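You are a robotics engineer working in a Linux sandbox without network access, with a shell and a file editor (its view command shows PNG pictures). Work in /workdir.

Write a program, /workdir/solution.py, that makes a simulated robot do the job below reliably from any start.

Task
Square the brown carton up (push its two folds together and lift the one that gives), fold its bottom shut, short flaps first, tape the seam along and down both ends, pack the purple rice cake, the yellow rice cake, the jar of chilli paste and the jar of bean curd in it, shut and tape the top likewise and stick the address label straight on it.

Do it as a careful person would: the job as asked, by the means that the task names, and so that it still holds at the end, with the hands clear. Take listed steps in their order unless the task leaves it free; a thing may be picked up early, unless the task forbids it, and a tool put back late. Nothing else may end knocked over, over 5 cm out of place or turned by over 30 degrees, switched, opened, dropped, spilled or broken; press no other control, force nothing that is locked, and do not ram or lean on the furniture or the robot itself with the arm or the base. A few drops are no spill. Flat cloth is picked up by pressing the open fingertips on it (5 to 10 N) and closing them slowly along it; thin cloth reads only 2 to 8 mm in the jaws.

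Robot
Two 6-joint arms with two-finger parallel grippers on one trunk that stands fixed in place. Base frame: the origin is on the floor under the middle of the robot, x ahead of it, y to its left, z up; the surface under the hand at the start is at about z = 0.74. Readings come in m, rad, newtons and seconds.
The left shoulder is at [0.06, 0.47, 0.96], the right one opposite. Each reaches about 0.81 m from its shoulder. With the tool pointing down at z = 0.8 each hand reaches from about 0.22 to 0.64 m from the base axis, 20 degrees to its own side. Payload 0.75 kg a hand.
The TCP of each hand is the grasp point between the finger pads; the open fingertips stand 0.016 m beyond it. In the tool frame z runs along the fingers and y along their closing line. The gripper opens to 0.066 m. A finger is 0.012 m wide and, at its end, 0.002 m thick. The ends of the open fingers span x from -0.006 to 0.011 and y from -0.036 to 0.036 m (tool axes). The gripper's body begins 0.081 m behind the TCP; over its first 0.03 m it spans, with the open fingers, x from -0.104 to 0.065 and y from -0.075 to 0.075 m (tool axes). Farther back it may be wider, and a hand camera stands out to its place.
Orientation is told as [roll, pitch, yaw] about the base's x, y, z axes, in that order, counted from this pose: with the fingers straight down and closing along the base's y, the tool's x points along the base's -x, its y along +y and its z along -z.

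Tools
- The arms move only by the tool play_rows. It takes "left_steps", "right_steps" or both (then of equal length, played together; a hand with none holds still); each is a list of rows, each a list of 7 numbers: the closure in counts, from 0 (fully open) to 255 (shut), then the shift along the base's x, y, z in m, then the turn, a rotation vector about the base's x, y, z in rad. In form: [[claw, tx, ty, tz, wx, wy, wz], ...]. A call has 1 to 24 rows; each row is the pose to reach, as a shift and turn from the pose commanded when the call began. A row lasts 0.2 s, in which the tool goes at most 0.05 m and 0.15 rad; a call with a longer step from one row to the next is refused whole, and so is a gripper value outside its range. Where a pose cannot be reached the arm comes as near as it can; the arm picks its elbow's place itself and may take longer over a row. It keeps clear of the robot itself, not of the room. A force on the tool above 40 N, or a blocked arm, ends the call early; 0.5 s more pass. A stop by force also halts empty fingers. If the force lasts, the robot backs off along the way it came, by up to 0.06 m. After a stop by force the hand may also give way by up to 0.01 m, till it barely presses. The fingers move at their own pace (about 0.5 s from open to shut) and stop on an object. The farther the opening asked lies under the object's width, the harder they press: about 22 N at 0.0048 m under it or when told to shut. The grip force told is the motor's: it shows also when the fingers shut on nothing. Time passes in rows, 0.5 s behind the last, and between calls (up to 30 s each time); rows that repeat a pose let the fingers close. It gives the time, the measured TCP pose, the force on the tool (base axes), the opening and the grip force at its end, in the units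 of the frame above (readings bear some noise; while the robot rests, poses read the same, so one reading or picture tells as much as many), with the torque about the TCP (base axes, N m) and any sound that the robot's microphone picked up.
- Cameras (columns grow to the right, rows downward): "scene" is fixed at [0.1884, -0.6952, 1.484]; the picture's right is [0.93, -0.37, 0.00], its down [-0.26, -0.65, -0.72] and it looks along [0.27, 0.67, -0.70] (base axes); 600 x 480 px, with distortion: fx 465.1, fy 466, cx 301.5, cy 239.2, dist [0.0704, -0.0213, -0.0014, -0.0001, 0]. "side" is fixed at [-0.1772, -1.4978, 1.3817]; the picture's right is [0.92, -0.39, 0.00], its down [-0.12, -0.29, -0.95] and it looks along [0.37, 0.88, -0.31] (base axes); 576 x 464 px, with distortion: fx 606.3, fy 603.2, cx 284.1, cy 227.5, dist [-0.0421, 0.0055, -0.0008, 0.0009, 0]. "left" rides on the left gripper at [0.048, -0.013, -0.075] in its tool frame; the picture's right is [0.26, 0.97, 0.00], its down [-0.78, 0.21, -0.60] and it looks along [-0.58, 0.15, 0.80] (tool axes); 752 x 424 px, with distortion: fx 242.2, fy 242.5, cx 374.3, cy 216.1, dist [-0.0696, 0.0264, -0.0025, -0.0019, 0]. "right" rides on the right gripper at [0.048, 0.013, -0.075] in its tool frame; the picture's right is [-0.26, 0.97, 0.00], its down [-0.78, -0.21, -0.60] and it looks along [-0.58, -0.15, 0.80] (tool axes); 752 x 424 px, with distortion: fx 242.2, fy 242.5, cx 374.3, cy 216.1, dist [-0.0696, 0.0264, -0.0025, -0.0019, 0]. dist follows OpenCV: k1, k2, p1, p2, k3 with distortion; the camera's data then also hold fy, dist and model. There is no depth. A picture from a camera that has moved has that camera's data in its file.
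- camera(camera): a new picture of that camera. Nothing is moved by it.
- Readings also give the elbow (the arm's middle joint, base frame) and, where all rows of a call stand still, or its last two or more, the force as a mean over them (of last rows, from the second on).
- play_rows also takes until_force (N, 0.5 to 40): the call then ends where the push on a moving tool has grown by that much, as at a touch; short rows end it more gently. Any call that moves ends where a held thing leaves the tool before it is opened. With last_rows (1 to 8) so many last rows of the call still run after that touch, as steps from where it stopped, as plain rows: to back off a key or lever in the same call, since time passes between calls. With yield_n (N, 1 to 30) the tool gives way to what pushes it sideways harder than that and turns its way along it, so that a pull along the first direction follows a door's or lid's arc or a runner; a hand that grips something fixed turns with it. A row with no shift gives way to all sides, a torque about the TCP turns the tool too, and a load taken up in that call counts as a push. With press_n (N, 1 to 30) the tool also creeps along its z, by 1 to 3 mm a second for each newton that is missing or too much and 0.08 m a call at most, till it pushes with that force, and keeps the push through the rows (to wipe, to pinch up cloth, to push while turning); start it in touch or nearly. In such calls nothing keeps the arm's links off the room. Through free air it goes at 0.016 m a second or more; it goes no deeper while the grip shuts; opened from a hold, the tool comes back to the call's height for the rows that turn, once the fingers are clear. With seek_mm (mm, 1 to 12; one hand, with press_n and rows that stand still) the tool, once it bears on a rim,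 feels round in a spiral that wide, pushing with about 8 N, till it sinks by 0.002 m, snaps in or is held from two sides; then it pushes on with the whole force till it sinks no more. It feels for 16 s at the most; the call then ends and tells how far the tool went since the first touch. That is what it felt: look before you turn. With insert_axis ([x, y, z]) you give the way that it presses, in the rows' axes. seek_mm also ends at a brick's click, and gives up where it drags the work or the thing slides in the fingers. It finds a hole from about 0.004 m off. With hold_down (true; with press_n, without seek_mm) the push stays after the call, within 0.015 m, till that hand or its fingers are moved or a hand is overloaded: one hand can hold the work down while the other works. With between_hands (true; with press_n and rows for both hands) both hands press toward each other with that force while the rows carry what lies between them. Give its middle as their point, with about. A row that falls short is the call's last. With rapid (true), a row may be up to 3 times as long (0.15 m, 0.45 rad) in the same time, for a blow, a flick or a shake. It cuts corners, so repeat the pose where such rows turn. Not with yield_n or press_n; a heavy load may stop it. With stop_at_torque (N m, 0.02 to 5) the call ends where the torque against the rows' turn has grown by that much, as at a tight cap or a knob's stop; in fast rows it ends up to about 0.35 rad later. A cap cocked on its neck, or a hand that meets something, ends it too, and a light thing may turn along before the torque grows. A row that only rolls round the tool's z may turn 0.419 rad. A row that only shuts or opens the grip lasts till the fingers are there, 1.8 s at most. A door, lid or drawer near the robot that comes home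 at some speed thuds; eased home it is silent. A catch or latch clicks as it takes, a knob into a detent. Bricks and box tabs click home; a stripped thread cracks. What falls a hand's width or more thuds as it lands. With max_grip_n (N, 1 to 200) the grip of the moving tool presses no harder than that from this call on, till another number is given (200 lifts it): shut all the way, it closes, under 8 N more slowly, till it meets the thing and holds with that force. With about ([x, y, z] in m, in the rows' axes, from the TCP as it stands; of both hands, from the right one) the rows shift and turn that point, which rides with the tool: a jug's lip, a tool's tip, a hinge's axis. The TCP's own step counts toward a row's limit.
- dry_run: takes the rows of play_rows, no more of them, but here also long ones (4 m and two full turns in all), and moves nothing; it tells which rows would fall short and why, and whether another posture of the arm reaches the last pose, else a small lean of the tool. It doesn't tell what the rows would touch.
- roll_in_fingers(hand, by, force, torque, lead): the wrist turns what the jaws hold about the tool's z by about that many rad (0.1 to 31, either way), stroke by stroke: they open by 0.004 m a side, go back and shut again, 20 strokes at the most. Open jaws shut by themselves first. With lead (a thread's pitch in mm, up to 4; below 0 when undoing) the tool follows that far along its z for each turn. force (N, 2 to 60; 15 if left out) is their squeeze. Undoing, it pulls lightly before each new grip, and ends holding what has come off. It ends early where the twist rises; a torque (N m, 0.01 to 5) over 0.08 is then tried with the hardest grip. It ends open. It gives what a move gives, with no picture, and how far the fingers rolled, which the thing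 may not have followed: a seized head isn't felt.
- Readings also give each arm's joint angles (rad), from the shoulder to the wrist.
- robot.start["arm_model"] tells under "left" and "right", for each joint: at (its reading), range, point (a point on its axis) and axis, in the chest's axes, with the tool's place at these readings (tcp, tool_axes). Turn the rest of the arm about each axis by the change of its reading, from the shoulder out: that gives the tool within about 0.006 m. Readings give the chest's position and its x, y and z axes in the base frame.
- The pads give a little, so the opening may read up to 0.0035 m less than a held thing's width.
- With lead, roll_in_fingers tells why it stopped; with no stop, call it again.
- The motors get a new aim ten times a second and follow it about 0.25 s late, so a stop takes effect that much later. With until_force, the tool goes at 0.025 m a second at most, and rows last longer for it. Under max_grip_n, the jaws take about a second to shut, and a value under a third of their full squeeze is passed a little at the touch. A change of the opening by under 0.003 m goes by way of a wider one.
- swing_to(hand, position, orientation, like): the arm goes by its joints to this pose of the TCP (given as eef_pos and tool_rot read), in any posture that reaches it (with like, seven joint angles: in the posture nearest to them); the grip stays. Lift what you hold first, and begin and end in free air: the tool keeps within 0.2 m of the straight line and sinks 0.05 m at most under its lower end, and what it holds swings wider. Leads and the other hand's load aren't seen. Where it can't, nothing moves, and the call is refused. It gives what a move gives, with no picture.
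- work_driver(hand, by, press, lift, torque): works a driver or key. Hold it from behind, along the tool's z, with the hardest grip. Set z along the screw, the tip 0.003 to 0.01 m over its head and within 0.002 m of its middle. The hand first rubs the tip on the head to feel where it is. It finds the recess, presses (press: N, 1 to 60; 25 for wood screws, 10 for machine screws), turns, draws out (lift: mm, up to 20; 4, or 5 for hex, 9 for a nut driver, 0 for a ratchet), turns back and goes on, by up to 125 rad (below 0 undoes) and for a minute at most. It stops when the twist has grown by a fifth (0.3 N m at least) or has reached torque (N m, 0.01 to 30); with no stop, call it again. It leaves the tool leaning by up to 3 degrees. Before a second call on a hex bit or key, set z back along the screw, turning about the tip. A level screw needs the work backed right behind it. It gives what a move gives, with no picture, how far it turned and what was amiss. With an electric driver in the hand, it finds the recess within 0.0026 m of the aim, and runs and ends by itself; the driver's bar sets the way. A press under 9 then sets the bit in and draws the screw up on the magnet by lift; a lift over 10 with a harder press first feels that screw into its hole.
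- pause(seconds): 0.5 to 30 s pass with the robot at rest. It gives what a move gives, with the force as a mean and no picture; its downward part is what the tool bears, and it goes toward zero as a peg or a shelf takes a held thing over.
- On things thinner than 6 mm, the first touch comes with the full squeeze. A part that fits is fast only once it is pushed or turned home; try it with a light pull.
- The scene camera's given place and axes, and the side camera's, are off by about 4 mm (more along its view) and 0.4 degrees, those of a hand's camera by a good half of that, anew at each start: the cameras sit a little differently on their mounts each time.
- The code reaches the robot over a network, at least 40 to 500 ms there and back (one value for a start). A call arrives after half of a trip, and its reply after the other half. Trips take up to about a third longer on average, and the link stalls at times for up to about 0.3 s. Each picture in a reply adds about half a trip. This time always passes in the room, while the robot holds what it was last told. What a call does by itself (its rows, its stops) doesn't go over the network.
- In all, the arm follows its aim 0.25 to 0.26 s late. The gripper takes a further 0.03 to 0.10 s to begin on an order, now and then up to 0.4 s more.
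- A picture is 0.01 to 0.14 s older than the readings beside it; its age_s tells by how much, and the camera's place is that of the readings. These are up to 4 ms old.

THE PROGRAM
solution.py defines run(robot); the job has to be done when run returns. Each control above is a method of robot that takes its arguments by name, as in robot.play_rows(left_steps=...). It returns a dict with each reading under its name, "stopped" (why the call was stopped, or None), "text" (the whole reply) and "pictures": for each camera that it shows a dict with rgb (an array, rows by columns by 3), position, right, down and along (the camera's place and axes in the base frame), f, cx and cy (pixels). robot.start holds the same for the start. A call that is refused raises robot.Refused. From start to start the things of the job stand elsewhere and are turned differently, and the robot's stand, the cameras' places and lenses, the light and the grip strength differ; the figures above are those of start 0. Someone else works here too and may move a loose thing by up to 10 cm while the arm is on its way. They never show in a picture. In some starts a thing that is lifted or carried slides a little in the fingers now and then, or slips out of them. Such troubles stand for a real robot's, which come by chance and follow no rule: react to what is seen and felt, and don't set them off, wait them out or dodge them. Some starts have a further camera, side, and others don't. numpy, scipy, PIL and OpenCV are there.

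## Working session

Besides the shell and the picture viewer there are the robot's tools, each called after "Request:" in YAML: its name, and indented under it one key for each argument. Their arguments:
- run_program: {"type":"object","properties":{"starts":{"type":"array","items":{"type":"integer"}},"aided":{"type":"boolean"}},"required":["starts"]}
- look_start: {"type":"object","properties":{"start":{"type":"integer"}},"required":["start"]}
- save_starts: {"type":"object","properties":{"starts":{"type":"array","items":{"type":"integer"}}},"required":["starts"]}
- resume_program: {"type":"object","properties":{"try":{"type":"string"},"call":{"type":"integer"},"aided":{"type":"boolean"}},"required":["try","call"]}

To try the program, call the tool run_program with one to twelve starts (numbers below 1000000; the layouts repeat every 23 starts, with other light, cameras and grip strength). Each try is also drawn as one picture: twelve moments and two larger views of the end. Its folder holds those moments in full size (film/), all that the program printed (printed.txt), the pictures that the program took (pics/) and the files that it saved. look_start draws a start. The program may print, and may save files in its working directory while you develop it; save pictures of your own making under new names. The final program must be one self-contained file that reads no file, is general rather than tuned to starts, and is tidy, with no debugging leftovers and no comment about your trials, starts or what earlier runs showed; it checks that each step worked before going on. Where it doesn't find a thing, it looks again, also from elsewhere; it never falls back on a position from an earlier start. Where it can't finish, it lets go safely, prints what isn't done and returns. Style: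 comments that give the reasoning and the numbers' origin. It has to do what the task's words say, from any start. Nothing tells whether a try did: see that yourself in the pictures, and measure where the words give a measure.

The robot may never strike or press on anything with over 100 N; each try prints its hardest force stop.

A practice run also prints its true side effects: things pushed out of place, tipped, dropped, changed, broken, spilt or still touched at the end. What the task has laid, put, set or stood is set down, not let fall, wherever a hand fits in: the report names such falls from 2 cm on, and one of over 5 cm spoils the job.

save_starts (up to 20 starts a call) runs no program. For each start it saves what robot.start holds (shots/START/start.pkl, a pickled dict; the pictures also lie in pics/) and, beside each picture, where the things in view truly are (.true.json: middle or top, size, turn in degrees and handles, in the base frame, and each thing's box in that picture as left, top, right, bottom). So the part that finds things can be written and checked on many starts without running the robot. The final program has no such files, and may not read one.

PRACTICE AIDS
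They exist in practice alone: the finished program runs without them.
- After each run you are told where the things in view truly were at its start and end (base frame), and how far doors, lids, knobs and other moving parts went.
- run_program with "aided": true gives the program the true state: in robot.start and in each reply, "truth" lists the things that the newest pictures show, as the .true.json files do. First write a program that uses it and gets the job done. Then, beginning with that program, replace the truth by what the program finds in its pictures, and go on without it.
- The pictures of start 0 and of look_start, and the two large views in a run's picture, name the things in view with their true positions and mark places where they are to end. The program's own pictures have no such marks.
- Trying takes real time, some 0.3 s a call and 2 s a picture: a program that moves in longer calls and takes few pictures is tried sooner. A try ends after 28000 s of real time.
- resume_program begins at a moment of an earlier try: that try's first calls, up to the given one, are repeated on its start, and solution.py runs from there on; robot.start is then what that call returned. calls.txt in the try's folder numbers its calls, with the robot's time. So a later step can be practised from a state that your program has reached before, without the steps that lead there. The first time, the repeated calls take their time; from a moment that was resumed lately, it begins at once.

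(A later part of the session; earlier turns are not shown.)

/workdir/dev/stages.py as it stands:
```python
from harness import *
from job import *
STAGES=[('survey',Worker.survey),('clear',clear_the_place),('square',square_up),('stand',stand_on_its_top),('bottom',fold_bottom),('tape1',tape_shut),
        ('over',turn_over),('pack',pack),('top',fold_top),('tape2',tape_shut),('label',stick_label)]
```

```bash
cd /workdir && cat src/square.py
```

```text
from goods import *

# ---------------------------------------------------------------- squaring the carton up


def see_flat(w):
    if not w.find(w.flat, w.stand_back(w.flat.place.centre * vec(0, 1, 1) + X * max(w.flat.place.centre[0], 0.36)), 0.2):
        raise Failed("the flat carton is not to be seen")


def slide_flat(w):
    """Slide the flat carton to its place under both hands' fingertips, which grip better than the table."""
    goal, gun = w.plan.flat, gun_shape(w.gun.place)

    def room_for_hands(place):
        return min(w.room.room_for(arm, [arm.eased(way)], [w.flat.name]) for arm, way in beside_the_folds(w, place).items())

    for _ in range(4):
        start = w.flat.place
        if start.near(goal, 0.012, 4) and room_for_hands(start) > min(room_for_hands(goal) - 0.005, 0.006):
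            return
        v = np.clip(0.43 - (start.centre[0] + goal.centre[0]) / 2, -0.09, 0.09)

        def fingers(place, height=0.0, force=0.0):
            return {arm: Way(place.at(-apart * arm.side, v, 0.011 + height), frame(lean(unit(place.v + place.u * arm.side), 20), -place.v),
                             FINGERTIP, -Z * force, 0.03) for arm in w.arms}

        for apart in (0.165, 0.14, 0.115):
            if all(w.room.room_for(arm, [arm.eased(way)], [w.flat.name]) > 0.012 for arm, way in fingers(start).items()):
                break
        # Sideways first or last, whichever keeps farther from the gun.
        corner = max((start.toward(goal, 0.5), Place(start.centre[0], *goal.values[1:]), Place(*start.values[:1], goal.centre[1], start.yaw)),
                     key=lambda place: min(separation(flat_shape(place.toward(end, t)), gun) for end in (start, goal) for t in (0, 0.5, 0.9)))
        w.travel(fingers(start, 0.06))
        w.go(fingers(start, 0.01))
        sunk = w.bear(fingers(start, 0.004, 6), 0.02)
        w.move([{arm: way.moved(-Z * (sunk[arm] + 0.002)) for arm, way in fingers(place, 0.004, 6).items()} for place in (corner, goal)],
               step=0.012, swing=0.03)
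        w.go({arm: Way(arm.point(FINGERTIP) + Z * 0.05, arm.goal.R, FINGERTIP) for arm in w.arms})
        w.note(w.flat, goal)
        see_flat(w)
    if not w.flat.place.near(goal, 0.015, 5):
        raise Failed("the flat carton would not slide to its place")


def at_the_foot(w, heel, angle, force=0.0):
    """The left fingertips as a stop for the left wall's foot; the hand leans away as the wall rises."""
    u, tilt = w.tube[0].u, np.interp(angle, [36, 80], [6, 50])
    return Way(heel + u * 0.012 * (1 - cos_sin(tilt)[0]), frame(lean(u, tilt), -u), HEEL, u * force, 0.03)


def part_the_layers(w, rise):
    """Squeeze the two folds and lift the right one, which gives.

    The layers part only if a fingertip's corner bears on the crease itself, `rise` above the table."""
    left, right = w.arms
    for _ in range(3):
        planned = w.flat.place
        w.travel(beside_the_folds(w, planned, 0.1))
        if w.find(w.flat, w.look(*w.arms), 0.2) and w.flat.place.near(planned, 0.015, 4):
            break
        slide_flat(w)
    flat = w.flat.place
    u, ready = flat.u, beside_the_folds(w, flat)
    axes = {arm: way.R for arm, way in ready.items()}
    w.go(beside_the_folds(w, flat, 0.01), within=0.003)
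    w.bear({arm: way.moved(push=-Z * 9) for arm, way in ready.items()}, 0.014)
    near, far = left.point(TOE) + u * 0.013, right.point(TOE) - u * 0.013 + Z * rise
    w.move({left: Way(near, axes[left], TOE, -Z * 4), right: Way(far, axes[right], TOE)}, step=0.005)
    w.go({right: right.goal}, within=0.0012)

    def squeeze(force, lift):
        return {left: Way(near, axes[left], TOE, u * force - Z * 4),
                right: Way(far + Z * lift - u * lift ** 2 / 0.45, axes[right], TOE, -u * force)}

    # The hands follow their push until the folds stop them.
    for _ in range(5):
        w.move(squeeze(7, 0), step=0.004, hold=1)
        closed = (left.point(TOE) - near) @ u, (right.point(TOE) - far) @ u
        near, far = near + u * closed[0], far + u * closed[1]
        span = np.linalg.norm(right.point(TOE) - left.point(TOE))
        if closed[0] - closed[1] < 0.004 and span < FLAT[0] + 0.01 and right.force @ u > 4 or span < FLAT[0] - 0.03:
            break
    for force, lift in ((9, 0.02), (14, 0.035), (19, 0.045), (14, 0.06)):
        w.move(squeeze(force, lift), step=0.01)
    # With the fold 0.06 m up, a carton that has opened is 0.007 m shorter than one that only tilts.
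    if not 0.003 < span - np.linalg.norm(right.point(TOE) - left.point(TOE)) < 0.02:
        w.move([squeeze(7, 0.02), squeeze(0, 0)], step=0.01)
        raise Failed("the carton's layers did not part")
    w.tube = Place(*(far - u * (WIDTH + LENGTH / 2))[:2], flat.yaw), 22


def fold_at(place, angle):
    """The upper right fold of the carton on its side."""
    c, s = cos_sin(angle)
    return place.at(LENGTH / 2 + WIDTH * c, 0, WIDTH * s + BOARD)


def in_the_crease(place, angle, force=0.0):
    """The corners of the right fingertips in the groove of the upper right fold."""
    c, s = cos_sin(angle)
    u = place.u
    return Way(fold_at(place, angle) - Z * 0.002, frame(lean(-u, 15), u), TOE, ((Z * c - u * s) * 0.5 - (u * c + Z * s)) * force, 0.03)


def astride_the_fold(place, angle, force=0.0, down=0.0, above=0.007):
    """The open right hand with one finger behind the right wall, to push it, and the other over the top."""
    u, tilt = place.u, np.interp(angle, [90, 135], [25, 3])
    inside = np.interp(angle, [65, 90], [0.073, 0.06])
    return Way(fold_at(place, angle) - u * inside + Z * above, frame(lean(-u, tilt), -place.v), vec(0, FULL_OPENING / 2, 0.016),
               (Z * cos_sin(angle)[0] * 0.5 - u) * force - Z * down, FULL_OPENING)


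def take_hold(w):
    """Put the hands to a carton that stands part of the way open."""
    (place, angle), (left, right) = w.tube, w.arms

    def beside(out, up):
        return {left: at_the_foot(w, place.at(-LENGTH / 2 - 0.01 - out, 0, up), angle),
                right: astride_the_fold(place, angle).moved(place.u * wide + Z * up)}

    # The outer finger comes down as far beyond the fold as the gun allows.
    for wide in (0.04, 0.033, 0.026, 0.02):
        if w.room.room_for(right, [right.eased(beside(0, 0)[right])], ["carton"]) > 0.003:
            break
    w.travel(beside(0.02, 0.07))
    w.go(beside(0.018, 0.008), within=0.003)
    w.bear({left: beside(0.015, 0)[left].moved(push=-Z * 9)}, 0.025)
    w.move({left: left.goal.moved(place.u * 0.015, push=-Z * 3), right: astride_the_fold(place, angle, 2)}, step=0.005)


def raise_the_walls(w, right_hand, last):
    """Swing the right fold up about the crease below it, while the left fingers keep the carton from leaving.

    They also push the carton along, so that the left hand has room to lean back."""
    (start, first), (left, right) = w.tube, w.arms
    u = start.u
    heel = left.point(HEEL) + Z * 0.0025 - at_the_foot(w, np.zeros(3), first).at
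    slide = max((w.plan.squared.centre - start.centre) @ u, 0.005)
    for count, angle in enumerate(np.linspace(min(first + 6, last), last, 8)):
        slid = slide * min(count / 3, 1)
        w.tube = start.moved(u=slid), angle
        if not w.move({left: at_the_foot(w, heel + u * slid, angle, 4), right: right_hand(*w.tube, np.interp(angle, [28, 45], [5, 3]))}, step=0.01):
            raise Failed("the carton jammed as it was raised")


def leave_the_foot(w):
    u, clear = w.tube[0].u, w.left.goal.moved(push=Z * 0)
    w.go({w.left: [clear.moved(Z * 0.015 - u * 0.01), clear.moved(Z * 0.08 - u * 0.05),
                   Way(clear.at + Z * 0.17 - u * 0.19, frame(lean(u, 40), -u), HEEL)]})


def open_up(w):
    """Raise the walls once and let them back: they stay far enough open for a better hold."""
    raise_the_walls(w, in_the_crease, 80)
    w.robot.pause(seconds=2)
    place = w.tube[0]
    w.move({w.right: [in_the_crease(place, angle, 1) for angle in (70, 60, 50, 40, 32)]}, step=0.015)
    w.go({w.right: w.right.goal.moved(place.u * 0.025 + Z * 0.04, push=Z * 0)})
    leave_the_foot(w)
    w.tube = place, 32


def overbend(w):
    """Push the walls on to where their creases stop, at 135 degrees: held there, they spring back to square.

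    The right hand presses on the top, so that friction holds the carton when the left hand has to leave."""
    right = w.right
    raise_the_walls(w, astride_the_fold, 90)
    place = w.tube[0].moved(u=-right.behind() @ w.tube[0].u)

    def on_the_top(angle, down=0.0, drive=0.0):
        return astride_the_fold(place, angle, drive, down, height)

    height = 0.0
    height = -w.bear({right: on_the_top(92, 10, 1.5)}, 0.03)[right] - 0.002
    w.move({right: on_the_top(93, 13, 2)})
    leave_the_foot(w)
    w.move({right: [on_the_top(*stage) for stage in ((100, 13, 1.5), (110, 11, 1), (120, 9, 1), (128, 7, 1), (133, 7, 0.5))]}, step=0.01)
    w.bear({right: on_the_top(134, 8)}, 0.03)
    w.robot.pause(seconds=8)
    place = place.moved(u=-right.behind() @ place.u)
    w.move({right: [on_the_top(angle, 4) for angle in (125, 115, 105, 95, 89)]}, step=0.01)
    w.go({right: on_the_top(89).moved(Z * 0.045 + place.u * 0.015)})
    w.tube = place, 90


def see_tube(w, views=None):
    """Measure the place and the walls' angle of the carton on its side."""
    place, angle = w.tube
    w.room.put("carton", tube_shape(place, angle))
    views = views or w.stand_back(place.at(z=0.1))
    fit = w.fit_carton(views, lambda x, y, yaw, angle: tube_shape(Place(x, y, yaw), angle),
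                       [(*place.values, guess) for guess in (angle, 55, 20)], (0.02, 0.02, 5, 10))
    w.tube = Place(*fit.values[:3]), fit.values[3]
    return w.tube


def square_up(w):
    rises = itertools.cycle((0.0035, 0.002, 0.005, 0.003))
    for _ in range(7):
        if w.tube and see_tube(w)[1] > 78:
            return
        if w.tube and w.tube[1] > 10:
            take_hold(w)
            overbend(w)
            continue
        if w.tube:
            w.note(w.flat, w.tube[0].moved(u=WIDTH / 2))
            w.room.drop("carton")
            w.tube = None
        slide_flat(w)
        try:
            part_the_layers(w, next(rises))
        except Failed:
            w.withdraw()
            see_flat(w)
            continue
        w.note(w.flat, None)
        open_up(w)
    raise Failed("the carton does not stay square")


def push_tube_away(w):
    """Push the carton on its side away from the arms' plate, with both hands' fingertips at the edge of its upper flap."""
    start = w.tube[0]
    end = Place(w.plan.squared.centre[0], start.centre[1], -90)

    def behind(place, back=0.0, up=0.0):
        return {arm: Way(place.at(-arm.side * 0.08, -FLAT[1] / 2 - 0.004 - back, WIDTH - 0.01 + up),
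                         frame(lean(place.u * arm.side, 15), -place.v), FINGERTIP, gap=0.0) for arm in w.arms}

    w.travel(behind(start, 0.015, 0.05))
    w.go([behind(start, 0.015), behind(start), behind(start.toward(end, 0.5)), behind(end), behind(end, 0.015), behind(end, 0.015, 0.05)], step=0.008)
    w.tube = end, w.tube[1]
    see_tube(w)


def stand_on_its_top(w):
    """Lift the carton by both short bottom flaps; it swings down and is set on its top flaps."""
    end, grip = w.plan.standing, -0.119

    def pinch(place, v, height, turned=0.0, gap=None, back=0.0):
        """The left wrist can follow less than half of the carton's turn."""
        return {arm: Way(place.at(-arm.side * LENGTH / 2, v, height) - R[:, 2] * back, R, gap=gap)
                for arm, part in zip(w.arms, (0.44, 1)) for R in [turn(place.u, -turned * part) @ frame(lean(place.v, 48), -place.v)]}

    for _ in range(3):
        # The hands' cameras stand out 0.095 m behind the pinch and have to stay in front of the arms' plate;
        # so the fingers also come in high.
        if min(way.p[0] for way in pinch(w.tube[0], grip, 0).values()) < SLAB[:, 0].max() + 0.1:
            push_tube_away(w)
        place, angle = w.tube
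        start = place.moved(u=0.1 / np.tan(np.radians(angle)))
        w.travel(pinch(start, -0.14, 0.2, 0, 0.05, 0.04))
        w.go([pinch(start, grip, 0.126, back=0.045), pinch(start, grip, 0.126), pinch(start, grip, 0.095)], within=0.002)
        # The right hand turns the carton; the left grip is so light that its flap turns between the pads.
        w.move(pinch(start, grip, 0.095, gap=0.0), hold=5, max_grip_n=2)
        w.grip(w.right, 0.0, max_grip_n=15)
        # The turn keeps just behind what the rise allows, so the far end skims the table.
        w.move([pinch(start.toward(end, t), grip * (1 - t), height, turned) for t, height, turned in
                ((0.1, 0.15, 10), (0.3, 0.22, 28), (0.6, 0.27, 52), (0.85, 0.29, 70), (1, 0.29, 84))], step=0.02)
        w.grip(w.right, 0.0, max_grip_n=2)
        standing = HEIGHT / 2 + FLAP + 0.0055 - grip
        w.move(pinch(end, 0, standing, 84), step=0.01)
        w.move(pinch(end, 0, standing, 84, 0.03), hold=2, max_grip_n=200)
        w.go(pinch(end, 0, standing, 70, back=0.05))
        w.carton = Carton(end, UPSIDE_DOWN)
        w.expect()
        views = w.stand_back(w.carton.at())
        try:
            w.see_carton(views)
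            return
        except Failed:
            see_tube(w, views)
    raise Failed("the carton could not be stood on its top")
```

```bash
cd /workdir && cat src/fold.py src/label.py; cat /tmp/dry.log
```

```text
from square import *

# ---------------------------------------------------------------- folding flaps
# A crease springs back: held for some seconds at an angle, a flap comes to rest at 0.8 of it less 24 degrees.
# The long flaps pass only over short ones that lie level, so those are bent far into the carton.


def on_flap(carton, inward, angle, radius, R, point, force=0.0, gap=None, aside=0.0):
    """A tool point on the outside of the short flap that folds along `inward`."""
    c, s = cos_sin(angle)
    outside = Z * s - inward * c
    hinge = carton.at(0, aside, -0.005) - inward * LENGTH / 2
    return Way(hinge + (inward * s + Z * c) * radius + outside * 0.003, R, point, -outside * force, gap)


def on_short_flap(carton, inward, angle, force=0.0, flipped=False):
    """Fingertips that follow a short flap down into the carton, bearing first with one corner, then the other."""
    side = 1 if flipped else -1
    corners = (0.008, -0.006) if flipped else (-0.006, 0.008)
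    return on_flap(carton, inward, angle, 0.06, frame(lean(inward, np.interp(angle, [60, 150], [32, 3])), inward * side),
                   vec(np.interp(angle, [60, 120], corners), 0, 0.016), force, 0.01)


# The fingertips' way with a long flap: (inward from the wall, above the rim, push inward, push down).
LONG_FLAP_WAY = ((0, 0.066, 2, 0), (0.018, 0.064, 4, 1), (0.033, 0.058, 4, 1.5), (0.047, 0.048, 3, 2.5),
                 (0.058, 0.033, 2, 3.5), (0.064, 0.017, 1, 4), (0.066, 0, 0, 6))


def on_long_flap(carton, arm, inside, height, across=0.0, down=0.0):
    """Open fingers, well apart along the flap so that the carton does not turn.

    Each hand has that side up, and leans so far, as keeps its wrist's joints away from their ends."""
    inward = -carton.place.v * arm.side
    leans, corner = ((44, 35), HEEL) if arm.side > 0 else ((34, 28), TOE)
    return Way(carton.at(-0.035, 0, height + 0.002) + inward * (inside - WIDTH / 2 - 0.002),
               frame(lean(inward, np.interp(inside, [0.02, 0.06], leans)), Z * arm.side), corner, inward * across - Z * down, 0.06)


def fold_long_flaps(w, *arms):
    """These hands fold the long flaps on their sides and keep them down."""
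    carton = w.carton
    height, inside = ({arm: 0.062 * cos_sin(min(carton.long[int(arm is w.left)], 0))[k] for arm in arms} for k in (0, 1))
    w.travel({arm: on_long_flap(carton, arm, inside[arm] - 0.032, 0.085) for arm in arms})
    w.go({arm: on_long_flap(carton, arm, inside[arm] - 0.022, height[arm]) for arm in arms}, within=0.003)
    for stages in (LONG_FLAP_WAY[:2], LONG_FLAP_WAY[2:3], LONG_FLAP_WAY[3:4], LONG_FLAP_WAY[4:]):
        went = w.move({arm: [on_long_flap(carton, arm, *stage) for stage in stages] for arm in arms}, step=0.011)
        if not went or max(np.linalg.norm(arm.behind()) for arm in arms) > 0.024:
            raise Failed("a long flap jams on a short one")


def leave_long_flaps(w):
    w.robot.pause(seconds=7)
    w.go({arm: [on_long_flap(w.carton, arm, *stage[:2]) for stage in LONG_FLAP_WAY[-2:1:-1]]
          + [on_long_flap(w.carton, arm, -0.03, 0.08)] for arm in w.arms})
    w.expect(short=(90, 90), long=(50, 50))


def check_long_flaps(w):
    """The light carton can slide away from a flap that is pushed. That one is then folded again, with the other held down."""
    carton = w.carton
    for _ in range(3):
        w.see_carton(long=((52, 52), (90, 90), (52, 0), (0, 52)))
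        if min(carton.long) > 35:
            return
        for arm in w.arms if carton.long[0] < carton.long[1] else w.arms[::-1]:
            fold_long_flaps(w, arm)
        leave_long_flaps(w)
    raise Failed("a long flap stays up")


def drag_by_flap(w, goal, distance=0.015, degrees=5):
    """Bring the open carton this near to its place, by the long flap on its right."""
    carton, right = w.carton, w.right

    def pinch(place, up=0.0, gap=None):
        along = -lean(-place.v, carton.long[0])
        return Way(place.at(0.03, -WIDTH / 2, carton.rim) + along * (FLAP - 0.022 + up), frame(-along, place.u), gap=gap)

    for _ in range(3):
        start, end = carton.place, goal.moved(yaw=-right.twist)
        if start.near(goal, distance, degrees):
            return
        w.travel({right: pinch(start, 0.06, 0.04)})
        w.go({right: pinch(start)}, within=0.002)
        w.grip(right, 0.0)
        w.move({right: [pinch(start.toward(end, t)) for t in np.linspace(0, 1, 9)]}, step=0.02)
        w.grip(right, 0.04)
        w.go({right: pinch(end, 0.06)})
        w.expect(place=goal)
        w.see_carton()
        # The flap lines up with the pads, so the carton shows by how much the hand is turned from its readings.
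        right.twist = np.clip(right.twist + carton.place.yaw - goal.yaw, -7, 7)
    if not carton.place.near(goal, distance + 0.01, degrees + 3):
        raise Failed("the carton could not be brought to its place")


def spread_long_flaps(w):
    """Bend the long flaps outward, so that a hand's rail passes between them and the short flaps cannot catch on them.

    The hands push from within as each other's mirror image, the left with its fingers well apart;
    otherwise the light carton would turn or go out of square."""
    carton = w.carton
    drag_by_flap(w, w.plan.packing)
    u, v = carton.place.u, carton.place.v

    def inside(angle, force=0.0, up=0.0):
        """Without an angle each hand stands just within its flap."""
        return {arm: Way(carton.at(-0.04, arm.side * (WIDTH / 2 - 0.006), up - BOARD) + (Z * c + out * s) * 0.068,
                         frame(lean(unit(u / 2 - out), 9), turn(Z, roll) @ -out), FINGERTIP, (out * c - Z * s) * force, gap)
                for arm, roll, gap, flap in zip(w.arms, (0, -30), (0.06, 0.0), carton.long[::-1])
                for out, (c, s) in [(v * arm.side, cos_sin(-10 - max(flap, -10) if angle is None else angle))]}

    w.travel(inside(None, 0, 0.055))
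    w.go(inside(None, 0, 0.04), within=0.003)
    w.move([inside(None, 0, 0.008)] + [inside(angle, 2) for angle in (10, 25, 40, 60)], step=0.01, hold=10)
    w.go([inside(30, 0, 0.02), inside(30, 0, 0.05)])
    w.expect(long=(-25, -25))
    w.see_carton()


def bend_short_flaps(w):
    """Both hands bend the short flaps far into the empty carton. Returns whether they got there."""
    carton = w.carton

    def short_flaps(angle, force=0.0):
        return {arm: on_short_flap(carton, carton.place.u * arm.side, angle, force, flipped=True) for arm in w.arms}

    first = min(*carton.short, 0) - 20
    w.travel({arm: way.moved(Z * 0.06 - carton.place.u * arm.side * 0.02, gap=0.01) for arm, way in short_flaps(first - 5).items()})
    w.go(short_flaps(first), within=0.003)
    if np.ptp(carton.short) > 15:
        # The carton would slide away from the straighter flap; so that one is bent first, with the other's crease backed.
        arm = w.arms[np.argmax(carton.short)]
        ready = short_flaps(first)[arm]
        backing = on_flap(carton, carton.place.u * arm.side, 0, 0, ready.R, ready.point, 2)
        w.move([{**short_flaps(angle, 3), arm: backing} for angle in (first, 10, 30, 50, 70)], step=0.015, hold=3)
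        w.go([{**short_flaps(angle), arm: ready} for angle in (30, first)])
    for angles in ((-10, 10, 30), (40, 50, 60, 70), (80, 90, 100, 110, 120), (130, 140), (150, 157)):
        w.go([short_flaps(angle, 3) for angle in angles], step=0.02)
        bent = max(np.linalg.norm(arm.behind()) for arm in w.arms) < 0.014
        if not bent:
            break
    w.robot.pause(seconds=7 if bent else 0.5)
    w.move([short_flaps(angle) for angle in range(angles[-1], min(angles[-1] - 1, 59), -10)], step=0.02)
    w.go({arm: arm.goal.moved(Z * 0.08) for arm in w.arms})
    return bent


def fold_bottom(w):
    for _ in range(4):
        w.see_carton()
        if max(w.carton.long) > -7:
            spread_long_flaps(w)
        drag_by_flap(w, w.plan.standing, 0.025, 10)
        if bend_short_flaps(w):
            break
    else:
        raise Failed("the short flaps do not go down")
    w.expect(short=(90, 90))
    w.see_carton()
    drag_by_flap(w, w.plan.taping)
    fold_long_flaps(w, *w.arms)
    leave_long_flaps(w)


def fold_top(w):
    """The goods leave room to overbend only the near short flap; the right hand holds the far one down.

    It stands astride the right long flap, so its outer finger also keeps the carton from sliding."""
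    carton, (left, right) = w.carton, w.arms
    w.see_carton()
    u = carton.place.u
    astride = turn(u, 20) @ frame(lean(-u, 40), -Z)

    def short_flaps(angle, force=0.0):
        """On its way down the outer finger keeps 0.015 m from the wall, and the hand's body outside the long flap's end."""
        finger = vec(np.interp(angle, [30, 70], [-0.006, 0.008]), -FULL_OPENING / 2, 0.016)
        radius = min(0.062, inside / cos_sin(max(angle, 1))[1])
        return {left: on_short_flap(carton, u, angle, force),
                right: on_flap(carton, -u, angle, radius, astride, finger, force * 0.062 / radius,
                               FULL_OPENING, np.interp(angle, [40, 90], [-0.062, -0.041]))}

    inside = 0.044
    w.travel({arm: way.moved(Z * 0.04, gap=way.gap) for arm, way in short_flaps(-20).items()})
    w.go(short_flaps(-20), within=0.003)
    w.move([short_flaps(angle, 2) for angle in range(0, 41, 10)], step=0.02)
    for inside in (0.044, 0.034, 0.026):
        w.go([short_flaps(angle, 3) for angle in (50, 60, 70, 80, 90, 98, 106)], step=0.02)
        if right.behind()[2] > -0.018:
            break
        w.go([short_flaps(angle, 2) for angle in (70, 45)], step=0.02)
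    else:
        raise Failed("the far short flap does not go down")
    w.move({right: right.goal.moved(carton.place.v * 0.011)}, step=0.005)
    # The cakes stop the near flap at about 146 degrees.
    w.move({left: [on_short_flap(carton, u, angle, 3) for angle in range(105, 156, 10)]}, step=0.02)
    w.robot.pause(seconds=10)
    w.move({left: [on_short_flap(carton, u, angle) for angle in range(135, 59, -15)]}, step=0.02)
    w.expect(short=(90, 90))
    fold_long_flaps(w, left)
    leaving = right.goal.moved(push=Z * 0)
    w.go({right: [leaving.moved(carton.place.axes @ offset) for offset in (vec(0.02, -0.02, 0.02), vec(0.07, -0.04, 0.06))]})
    w.expect(long=(carton.long[0], 90))
    fold_long_flaps(w, right)
    leave_long_flaps(w)


def roll_over(w, start, on_end=False):
    """Clamp the carton between the open left fingers, which roll it over, and the right fingertips as a pivot.

    That takes half a turn; or a quarter, if it stands on its end."""
    left, right = w.arms
    # The clamp sits at the carton's centre of weight, this far from its bottom.
    depth = 0.085
    start, height = (start.moved(u=depth - UPSIDE_DOWN / 2), LENGTH / 2) if on_end else (start, UPSIDE_DOWN - depth)

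    def clamp(t, force=9.0, out=0.0, up=0.0):
        (c, s), roll = ((1, 0), 25 - 90 * t) if on_end else (cos_sin(180 * t), -20 - 180 * t)
        place = start.toward(w.plan.packing, t)
        # Half-way, with the left hand level, the carton is swung to where that wrist is not stretched.
        v = place.moved(yaw=(-10 - place.yaw) * s).v
        at = place.at(z=np.interp(t, [0, 1], [height, depth]) + up)
        half = WIDTH / 2 + 0.002 + out
        return {left: Way(at + v * (half + 0.007 * abs(cos_sin(42 * c)[1])), turn(v, roll) @ frame(lean(-v, 90 - 42 * c), Z),
                          (0.002, 0, 0.016), -v * force, FULL_OPENING),
                right: Way(at - v * half, frame(lean(turn(Z, 20) @ v, 60), Z), (0.008, 0, 0.016), v * force, 0.0)}

    w.travel(clamp(0, 0, 0.04, 0.1))
    w.go(clamp(0, 0, 0.015), within=0.002)
    w.move(clamp(0), step=0.005)
    w.expect(place=w.plan.packing, rim=UPRIGHT, short=(0, 0), long=(0, 0))
    w.move([clamp(t, up=0.045 + 0.07 * abs(cos_sin(180 * t)[1]) ** 0.5) for t in (0, 0.05, *np.arange(1, 11) / 10)], step=0.015)
    w.move(clamp(1, up=-0.002), step=0.008)
    w.go([clamp(1, 0, 0.02), clamp(1, 0, 0.04, 0.04)])


def turn_over(w):
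    carton = w.carton
    if carton.rim == UPSIDE_DOWN:
        roll_over(w, carton.place)
    for _ in range(3):
        w.room.put("carton", carton.shape(*carton.values) + on_end_shape(carton.place))
        views = w.stand_back(carton.at(z=0.02))
        upright = w.best_fit(views, carton.shape, [carton.values], (0.02, 0.02, 5, 3, 8, 8, 8, 8))
        on_end = w.best_fit(views, lambda *values: on_end_shape(Place(*values)), [carton.place.values], (0.02, 0.02, 5))
        if on_end.agreement < upright.agreement + 0.03:
            break
        w.room.put("carton", on_end.parts)
        roll_over(w, Place(*on_end.values), on_end=True)
    w.see_carton(views)
    drag_by_flap(w, w.plan.packing)
from tape import *

# ---------------------------------------------------------------- the label


def pinching(along, pitch):
    """The left fingers one above the other, pointing along a level direction and so many degrees down."""
    return frame(lean(along, 90 - pitch), -np.cross(Z, along))


def way_to_the_label(w):
    """Way points to the label's free end, and from there upward; and by how much the hand stands askew to it.

    Near the arms' plate the hand has to be steeper, and askew where the forearm would have to make a half turn."""
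    place, best = w.feeder.place, (-np.inf,)
    for askew, pitch in itertools.product(range(0, 31, 5), range(20, 56, 5)):
        ways = [Way(place.at(0.018 - LABEL[0] / 2 - back, 0, FEEDER[2] + 0.001 + up),
                    pinching(turn(Z, askew) @ place.u, np.interp(up, [0.02, 0.14], [pitch, 21])), FINGERTIP, gap=0.03)
                for back, up in ((0.03, 0.05), (0.026, 0), (0, 0), (0.005, 0.02), (0.02, 0.05), (0.03, 0.1), (0.04, 0.16))]
        clear = w.room.room_for(w.left, ways, [w.feeder.name])
        if clear > -0.01:
            postures = np.array([w.left.posture(way) for way in ways])
            if postures[:, 3].max() < 0 and np.abs(np.diff(postures, axis=0)).max() < 0.7:
                best = max(best, (min(clear, 0.012) - 0.0007 * askew - 0.0005 * abs(pitch - 30), askew, ways), key=lambda entry: entry[0])
    if len(best) == 1:
        raise Failed("the label is out of reach")
    _, askew, ways = best
    return ways[:3], [way.moved(gap=0.0) for way in ways[3:]], askew


def take_label(w):
    """Pinch the end that overhangs the feeder and peel the label up. Returns how far the hand is askew to it."""
    left, feeder = w.left, w.feeder
    for _ in range(4):
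        planned = feeder.place
        w.travel({left: w.gaze(left, planned.at(z=FEEDER[2]), planned.u, 15, 0.13)})
        if not w.find(feeder, [w.view("left", left)], 0.05, left):
            w.find_again(feeder, left)
        elif feeder.place.near(planned, 0.035, 20):
            break
    (above, before, pinch), peel, askew = way_to_the_label(w)
    w.travel({left: above})
    w.go({left: before}, within=0.002)
    w.go({left: pinch}, within=0.002)
    w.grip(left, 0.0)
    w.move({left: peel}, step=0.009)
    return askew


def see_label(w, shape, spread, views):
    """Fit the label against the shut carton; None if it does not show."""
    return w.fit_on_carton(views, shape, spread, lambda parts, _: outlines_of(views, parts, (LIGHT,), (), True, (BROWN, ORANGE, GREEN), 0.02))


def stick_label(w):
    """Lay the hanging label along the middle of the left long flap, far end first, and press it on."""
    carton, (left, right) = w.carton, w.arms
    askew = take_label(w)
    u, v, aside = carton.place.u, carton.place.v, 0.036
    twist, shift = np.eye(3), 0.0

    def holding(x, z, gap=None):
        """Higher up the hand is flatter, which keeps its last joint within range."""
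        R = twist @ pinching(carton.place.u, np.interp(z, [0.04, 0.09], [30, 21]))
        return Way(carton.at(x, aside + shift, z + 0.001) + R @ FINGERTIP, R @ turn(Y, -askew), FINGERTIP, gap=gap)

    def hanging(place, du, dv, dz, yaw, roll, *droops):
        """The label bends at its thirds; beyond the fingers it droops from their 21 degrees to about 46."""
        axes = place.axes @ turn(Z, yaw) @ turn(X, roll)
        spine = np.cumsum([np.zeros(3)] + [lean(X, 90 - pitch) * LABEL[0] / 3 for pitch in vec(21, 40, 46) + (0, *droops)], axis=0)
        return [place.at(du - 0.027, aside + dv, carton.rim + dz + 0.0925) + np.vstack([spine + Y * side * LABEL[1] / 2 for side in (-1, 1)]) @ axes.T]

    def lying(place, du, dv, yaw):
        return [place.moved(du, aside + dv, yaw).box(LABEL, z=carton.rim + BOARD / 2)]

    def pressing(x, z, force=0.0, y=0.0):
        return Way(carton.at(x, aside + y, z + 0.001), frame(lean(v, 15), -v), HEEL, -Z * force, 0.03)

    def press(x):
        w.go({right: [pressing(x, 0.03), pressing(x, 0.01)]})
        w.move({right: pressing(x, 0, 8)}, step=0.005, hold=2)

    w.travel({left: holding(-0.023, 0.11)}, pace=0.6)
    w.go({left: holding(-0.023, 0.09)}, within=0.002)
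    seen = False
    for toward in (0.8, 0.5, 0.8):
        w.travel({right: w.gaze(right, carton.at(0.01, 0.02, 0.03), v - u * toward, 20, 0.13)})
        error = see_label(w, hanging, (0.008, 0.01, 0.008, 6, 4, 8, 8), w.look(right))
        if error is not None:
            seen, shift, twist = True, shift - error[1], turn(u, -error[4]) @ turn(Z, -error[3]) @ twist
            w.go({left: holding(-0.023, 0.09)}, within=0.002)
            if abs(error[1]) < 0.003 and abs(error[3]) < 2:
                break
    if not seen:
        raise Failed("the label is not in the fingers")
    w.travel({right: pressing(0.04, 0.09, y=-0.04)})
    w.go({left: [holding(x, z) for x, z in ((-0.025, 0.069), (-0.033, 0.056), (-0.042, 0.04), (-0.048, 0.018))]}, step=0.006)
    press(0.035)
    w.grip(left, 0.015)
    w.move({left: holding(-0.085, 0.025)}, step=0.006)
    w.go({left: holding(-0.12, 0.09)})
    for x in (0, -0.03):
        w.go({right: right.goal.moved(Z * 0.02, push=Z * 0)})
        press(x)
    w.go({right: [pressing(-0.03, 0.03), pressing(-0.03, 0.09, y=-0.03)]})
    laid = see_label(w, lying, (0.02, 0.01, 8), w.stand_back(carton.at()))
    w.rest(left, right)
    if laid is None:
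        raise Failed("the label does not show on the carton")
```

```bash
cd /workdir && while pgrep -f dev/dry.py >/dev/null; do sleep 5; done; cat /tmp/dry.log
```

```text
0 t=930 flat [  0.432  -0.122 -95.   ] 11 pack -0.025 route drag_by_flap r 14 |
1 t=972 flat [   0.42   -0.1  -100.  ] 12 pack -0.025 |
2 t=937 flat [  0.445  -0.205 -95.   ] 2 pack -0.075 route drag_by_flap r 12 | pick/l/feeder -12
3 t=920 flat [  0.445  -0.1   -95.   ] 11 pack -0.025 route drag_by_flap r 14 |
4 t=949 flat [   0.42    -0.077 -100.   ] 12 pack -0.025 route drag_by_flap r 12 |
5 t=935 flat [  0.445  -0.13  -90.   ] 16 pack -0.025 | stand_on_its_top/l/slab -11 stand_on_its_top/r/slab -11
6 t=947 flat [  0.445  -0.13  -90.   ] 16 pack -0.025 route drag_by_flap r 14 | stand_on_its_top/r/slab -18
7 t=970 flat [  0.445  -0.085 -85.   ] 12 pack -0.025 route drag_by_flap r 14 | stand_on_its_top/r/slab -18
8 t=959 flat [  0.445  -0.107 -95.   ] 11 pack -0.025 |
9 t=938 flat [   0.432   -0.107 -100.   ] 16 pack -0.025 route drag_by_flap r 14 | stand_on_its_top/r/slab -8
10 t=977 flat [   0.432   -0.137 -100.   ] 12 pack -0.025 | stand_on_its_top/l/slab -18
11 t=932 flat [  0.42   -0.077 -85.   ] 3 pack -0.025 | stand_on_its_top/l/slab -18
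12 t=963 flat [  0.42   -0.122 -85.   ] 7 pack -0.025 |
13 t=951 flat [   0.42    -0.077 -100.   ] 6 pack -0.025 |
14 t=951 flat [  0.445  -0.13  -90.   ] 16 pack -0.025 route drag_by_flap r 15 | stand_on_its_top/r/slab -18
15 t=941 flat [  0.432  -0.107 -90.   ] 13 pack -0.025 route drag_by_flap r 12 | stand_on_its_top/l/slab -5 stand_on_its_top/r/slab -5
16 t=919 flat [   0.42   -0.1  -100.  ] 10 pack -0.025 route drag_by_flap r 12 | stand_on_its_top/r/slab -18
17 t=941 flat [   0.42    -0.077 -100.   ] 7 pack -0.025 route drag_by_flap r 12 | stand_on_its_top/l/slab -18
18 t=926 flat [  0.432  -0.107 -95.   ] 11 pack -0.025 route drag_by_flap r 14 | stand_on_its_top/l/slab -18
19 t=933 flat [   0.432   -0.122 -100.   ] 11 pack -0.025 route drag_by_flap r 12 |
20 t=919 flat [  0.432  -0.1   -90.   ] 11 pack -0.025 route drag_by_flap r 14 |
21 t=929 flat [  0.432  -0.137 -95.   ] 13 pack -0.025 route drag_by_flap r 12 |
22 t=941 flat [  0.445  -0.077 -85.   ] 12 pack -0.025 |
```

Request:
run_program:
  starts: [36,47,37,43,48,53,41,42,45,49,50,51]
  aided: true

```text
start 36: the program ran to its end; ended at 1682 s after 965 calls; force stops 0; side effects: none; picture: runs/088_start36/film.png
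truly, at the start (base frame, m): brown carton middle [0.441, -0.014, 0.742], turned -83.0 degrees; purple rice cake middle [0.27, 0.199, 0.758], turned 12.0 degrees; brown carton inside top [0.392, -0.021, 0.828], turned -83.0 degrees; yellow rice cake middle [0.38, 0.374, 0.758], turned -60.0 degrees; jar of chilli paste middle [0.399, 0.171, 0.769], turned -7.0 degrees; jar of bean curd middle [0.602, 0.141, 0.769], turned -151.0 degrees; address label middle [0.541, 0.32, 0.815], turned -81.0 degrees; brown carton left bottom flap middle [0.342, 0.008, 0.749], turned to 0.0 degrees (shut 90.0, open 0.0); brown carton front bottom flap middle [0.343, -0.027, 0.742], turned to 0.0 degrees (shut 90.0, open 0.0); brown carton left wall middle [0.437, 0.02, 0.749], turned to 2.0 degrees (shut 90.0, open 0.0); brown carton back bottom flap middle [0.364, -0.195, 0.752], turned to 0.0 degrees (shut 90.0, open 0.0); brown carton back wall middle [0.463, -0.183, 0.752], turned to 178.0 degrees (shut 90.0, open 0.0); brown carton right bottom flap middle [0.373, -0.23, 0.745], turned to -0.0 degrees (shut 90.0, open 0.0); label feeder middle [0.567, 0.324, 0.777], turned -81.0 degrees; brown carton left top flap middle [0.531, 0.032, 0.749], turned to 0.0 degrees (shut 90.0, open 0.0); brown carton right wall middle [0.467, -0.218, 0.745], turned to 2.0 degrees (shut 90.0, open 0.0)
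truly, at the end (base frame, m): brown carton middle [0.345, -0.081, 0.797], turned 147.0 degrees; purple rice cake middle [0.346, -0.029, 0.764], turned 64.0 degrees; brown carton inside top [0.392, -0.008, 0.748], turned 147.0 degrees; yellow rice cake middle [0.399, 0.031, 0.764], turned -124.0 degrees; jar of chilli paste middle [0.439, -0.1, 0.776], turned -49.0 degrees; jar of bean curd middle [0.475, -0.027, 0.776], turned -135.0 degrees; address label middle [0.524, 0.314, 0.814], turned -91.0 degrees; brown carton back top flap middle [0.419, 0.026, 0.853], turned to 90.0 degrees (shut 90.0, open 0.0); brown carton right top flap middle [0.327, 0.033, 0.849], turned to 90.0 degrees (shut 90.0, open 0.0); brown carton front top flap middle [0.368, -0.045, 0.853], turned to 90.3 degrees (shut 90.0, open 0.0); brown carton left top flap middle [0.46, -0.052, 0.849], turned to 90.0 degrees (shut 90.0, open 0.0); brown carton back wall middle [0.443, 0.062, 0.797], turned to 89.0 degrees (shut 90.0, open 0.0); brown carton right wall middle [0.292, 0.058, 0.797], turned to 91.0 degrees (shut 90.0, open 0.0); brown carton right bottom flap middle [0.327, 0.033, 0.745], turned to 89.7 degrees (shut 90.0, open 0.0); brown carton back bottom flap middle [0.419, 0.026, 0.742], turned to 90.0 degrees (shut 90.0, open 0.0); brown carton front bottom flap middle [0.368, -0.045, 0.742], turned to 90.0 degrees (shut 90.0, open 0.0)
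truly, parts that move: brown carton left bottom flap turns from 90 (shut) to 0 (open) degrees: 0 at the start, 0 to 155.5 on the way, 89.7 at the end; brown carton front bottom flap turns from 90 (shut) to 0 (open) degrees: 0 at the start, -60.8 to 90.5 on the way, 90 at the end; brown carton left wall turns from 90 (shut) to 0 (open) degrees: 2 at the start, 2 to 135 on the way, 91 at the end; brown carton back bottom flap turns from 90 (shut) to 0 (open) degrees: 0 at the start, -26.1 to 90.5 on the way, 90 at the end; brown carton back wall turns from 90 (shut) to 0 (open) degrees: 178 at the start, 45 to 178 on the way, 89 at the end; brown carton right bottom flap turns from 90 (shut) to 0 (open) degrees: -0 at the start, -1.2 to 148.1 on the way, 89.7 at the end; brown carton left top flap turns from 90 (shut) to 0 (open) degrees: 0 at the start, 0 to 105.9 on the way, 90 at the end; brown carton right wall turns from 90 (shut) to 0 (open) degrees: 2 at the start, 2 to 135 on the way, 91 at the end
survey@7   27 find purple rice cake [  0.26   0.19 -62.56] err -9,-8,15 32/1.00
clear@22   68 find flat carton [  0.43  -0.07 -98.33] err -1,17,-0 425/0.99
square@90  188 ! stand_on_its_top:261 stopped in row 16 (left hand): the held thing left the tool; the commanded pose is now the measured one
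stand@112 bottom@204  454 (roll_on_wall:163) a hand finds nothing to bear on
 454 FAILED in tape1  tape:276 tape:235 tape:173 tape:163
tape1@431 over@459  917 find jar of chilli paste [ 0.39  0.21 -1.54] err 5,17,0 129/1.00
pack@531 top@562 1313 bare ['-110,2', '-90,2', '-70,2', '-122,-12', '-122,-30', '122,-12', '122,-30']
1313 (tape_shut:279) the tape leaves a part of the seam bare
1313 FAILED in tape2  tape:279
tape2@871 1557 ! take_label:46 stopped in row 6 (left hand): the held thing left the tool; the commanded pose is now the measured one
1566 label None true ('-57,351,-40', -54, 0)
1568 label None true ('-57,351,-40', -54, 0)
1570 label None true ('-57,351,-40', -54, 0)
1570 (stick_label:95) the label is not in the fingers
1570 FAILED in label  label:95
1622 label None true ('-57,351,-40', -54, 0)
1624 label None true ('-57,351,-40', -54, 0)
1626 label None true ('-57,351,-40', -54, 0)
1626 (stick_label:95) the label is not in the fingers
1626 FAILED in label  label:95
1666 ! take_label:46 stopped in row 7 (left hand): the held thing left the tool; the commanded pose is now the measured one
1676 label None true ('-65,344,-41', -58, 0)
1678 label None true ('-65,344,-41', -58, 0)
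1680 label None true ('-65,344,-41', -58, 0)
1680 (stick_label:95) the label is not in the fingers
1680 FAILED in label  label:95

start 47: the program ran to its end; ended at 872 s after 524 calls; force stops 0; side effects: none; picture: runs/088_start47/film.png
truly, at the start (base frame, m): brown carton middle [0.49, -0.014, 0.742], turned -104.0 degrees; purple rice cake middle [0.335, 0.185, 0.758], turned -87.0 degrees; brown carton inside top [0.442, -0.001, 0.828], turned -104.0 degrees; yellow rice cake middle [0.326, 0.344, 0.758], turned 178.0 degrees; jar of chilli paste middle [0.465, 0.172, 0.769], turned -90.0 degrees; jar of bean curd middle [0.539, 0.163, 0.769], turned -117.0 degrees; address label middle [0.515, 0.285, 0.815], turned -90.0 degrees; label feeder middle [0.541, 0.285, 0.777], turned -90.0 degrees; brown carton back bottom flap middle [0.352, -0.154, 0.752], turned to 0.0 degrees (shut 90.0, open 0.0); brown carton right bottom flap middle [0.347, -0.189, 0.745], turned to -0.0 degrees (shut 90.0, open 0.0); brown carton front bottom flap middle [0.394, 0.011, 0.742], turned to 0.0 degrees (shut 90.0, open 0.0); brown carton back wall middle [0.447, -0.178, 0.752], turned to 178.0 degrees (shut 90.0, open 0.0); brown carton left bottom flap middle [0.406, 0.044, 0.749], turned to 0.0 degrees (shut 90.0, open 0.0); brown carton right wall middle [0.439, -0.212, 0.745], turned to 2.0 degrees (shut 90.0, open 0.0); brown carton left wall middle [0.498, 0.02, 0.749], turned to 2.0 degrees (shut 90.0, open 0.0); brown carton back top flap middle [0.543, -0.203, 0.752], turned to 0.0 degrees (shut 90.0, open 0.0)
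truly, at the end (base frame, m): brown carton middle [0.361, -0.091, 0.797], turned 148.0 degrees; purple rice cake middle [0.356, -0.016, 0.765], turned -128.0 degrees; brown carton inside top [0.407, -0.018, 0.748], turned 148.0 degrees; yellow rice cake middle [0.257, 0.318, 0.758], turned 173.0 degrees; jar of chilli paste middle [0.582, 0.44, 0.769], turned -98.0 degrees; jar of bean curd middle [0.539, 0.163, 0.769], turned -117.0 degrees; address label middle [0.515, 0.285, 0.815], turned -90.0 degrees; brown carton right top flap middle [0.303, 0.047, 0.892], turned to 0.4 degrees (shut 90.0, open 0.0); brown carton front top flap middle [0.35, -0.108, 0.891], turned to -27.7 degrees (shut 90.0, open 0.0); red tape gun middle [0.436, -0.427, 0.769], turned 11.0 degrees; brown carton right wall middle [0.302, 0.047, 0.797], turned to 89.4 degrees (shut 90.0, open 0.0); brown carton back top flap middle [0.462, 0.074, 0.891], turned to -27.4 degrees (shut 90.0, open 0.0); brown carton left top flap middle [0.51, -0.081, 0.892], turned to 0.0 degrees (shut 90.0, open 0.0); label feeder middle [0.541, 0.285, 0.777], turned -90.0 degrees; brown carton back wall middle [0.451, 0.057, 0.797], turned to 90.6 degrees (shut 90.0, open 0.0); brown carton right bottom flap middle [0.339, 0.025, 0.746], turned to 90.1 degrees (shut 90.0, open 0.0)
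truly, parts that move: brown carton back bottom flap turns from 90 (shut) to 0 (open) degrees: 0 at the start, -27.6 to 90.6 on the way, 90.2 at the end; brown carton right bottom flap turns from 90 (shut) to 0 (open) degrees: -0 at the start, -0 to 151.4 on the way, 90.1 at the end; brown carton front bottom flap turns from 90 (shut) to 0 (open) degrees: 0 at the start, -65.4 to 90.6 on the way, 90.4 at the end; brown carton back wall turns from 90 (shut) to 0 (open) degrees: 178 at the start, 45 to 178 on the way, 90.6 at the end; brown carton left bottom flap turns from 90 (shut) to 0 (open) degrees: 0 at the start, -1 to 159.1 on the way, 92.8 at the end; brown carton right wall turns from 90 (shut) to 0 (open) degrees: 2 at the start, 2 to 135 on the way, 89.4 at the end; brown carton left wall turns from 90 (shut) to 0 (open) degrees: 2 at the start, 2 to 135 on the way, 89.4 at the end; brown carton back top flap turns from 90 (shut) to 0 (open) degrees: 0 at the start, -54.8 to 5.2 on the way, -27.4 at the end
survey@7 clear@29  108 (part_the_layers:89) the carton's layers did not part
 140 (part_the_layers:89) the carton's layers did not part
square@162 stand@183 bottom@276  499 find tape gun [ 0.44 -0.41 16.29] err 13,12,6 117/0.83
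 502 find tape gun [ 0.44 -0.42 15.49] err 16,5,5 113/0.83
 506 find tape gun [ 0.43 -0.41 17.01] err 8,13,7 123/0.95
tape1@412 over@435  817 find yellow rice cake NOT FOUND [  0.257   0.318 263.   ]
 825 find yellow rice cake [  0.24   0.32 -94.22] err -16,-1,3 218/1.00
 827 find yellow rice cake [ 0.24  0.32 85.56] err -19,-2,3 219/1.00
 830 find yellow rice cake [  0.24   0.32 -94.31] err -17,-2,3 214/0.98
 830 (pick:129) the yellow rice cake could not be gripped
 830 FAILED in pack  pack:43 goods:129
 842 find yellow rice cake [ 0.24  0.32 85.29] err -15,-1,2 219/1.00
 844 find yellow rice cake [ 0.24  0.32 85.17] err -13,-1,2 219/1.00
 846 find yellow rice cake [ 0.24  0.31 85.97] err -14,-5,3 217/0.99
 848 find yellow rice cake [  0.24   0.31 -94.24] err -15,-5,3 219/1.00
 850 find yellow rice cake [  0.24   0.32 -94.36] err -14,-1,3 220/1.00
 850 (pick:129) the yellow rice cake could not be gripped
 850 FAILED in pack  pack:42 goods:164 goods:129
 861 find yellow rice cake [  0.24   0.31 -94.04] err -14,-3,3 219/1.00
 863 find yellow rice cake [  0.24   0.32 -94.26] err -15,-2,3 215/0.98
 865 find yellow rice cake [  0.24   0.32 -94.23] err -15,-2,3 220/1.00
 870 find yellow rice cake [ 0.24  0.32 85.28] err -16,-2,2 219/1.00
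 870 (pick:129) the yellow rice cake could not be gripped
 870 FAILED in pack  pack:42 goods:164 goods:129

start 37: the program ran to its end; ended at 377 s after 224 calls; force stops 0; side effects: pc carton front bottom is still touched; picture: runs/088_start37/film.png
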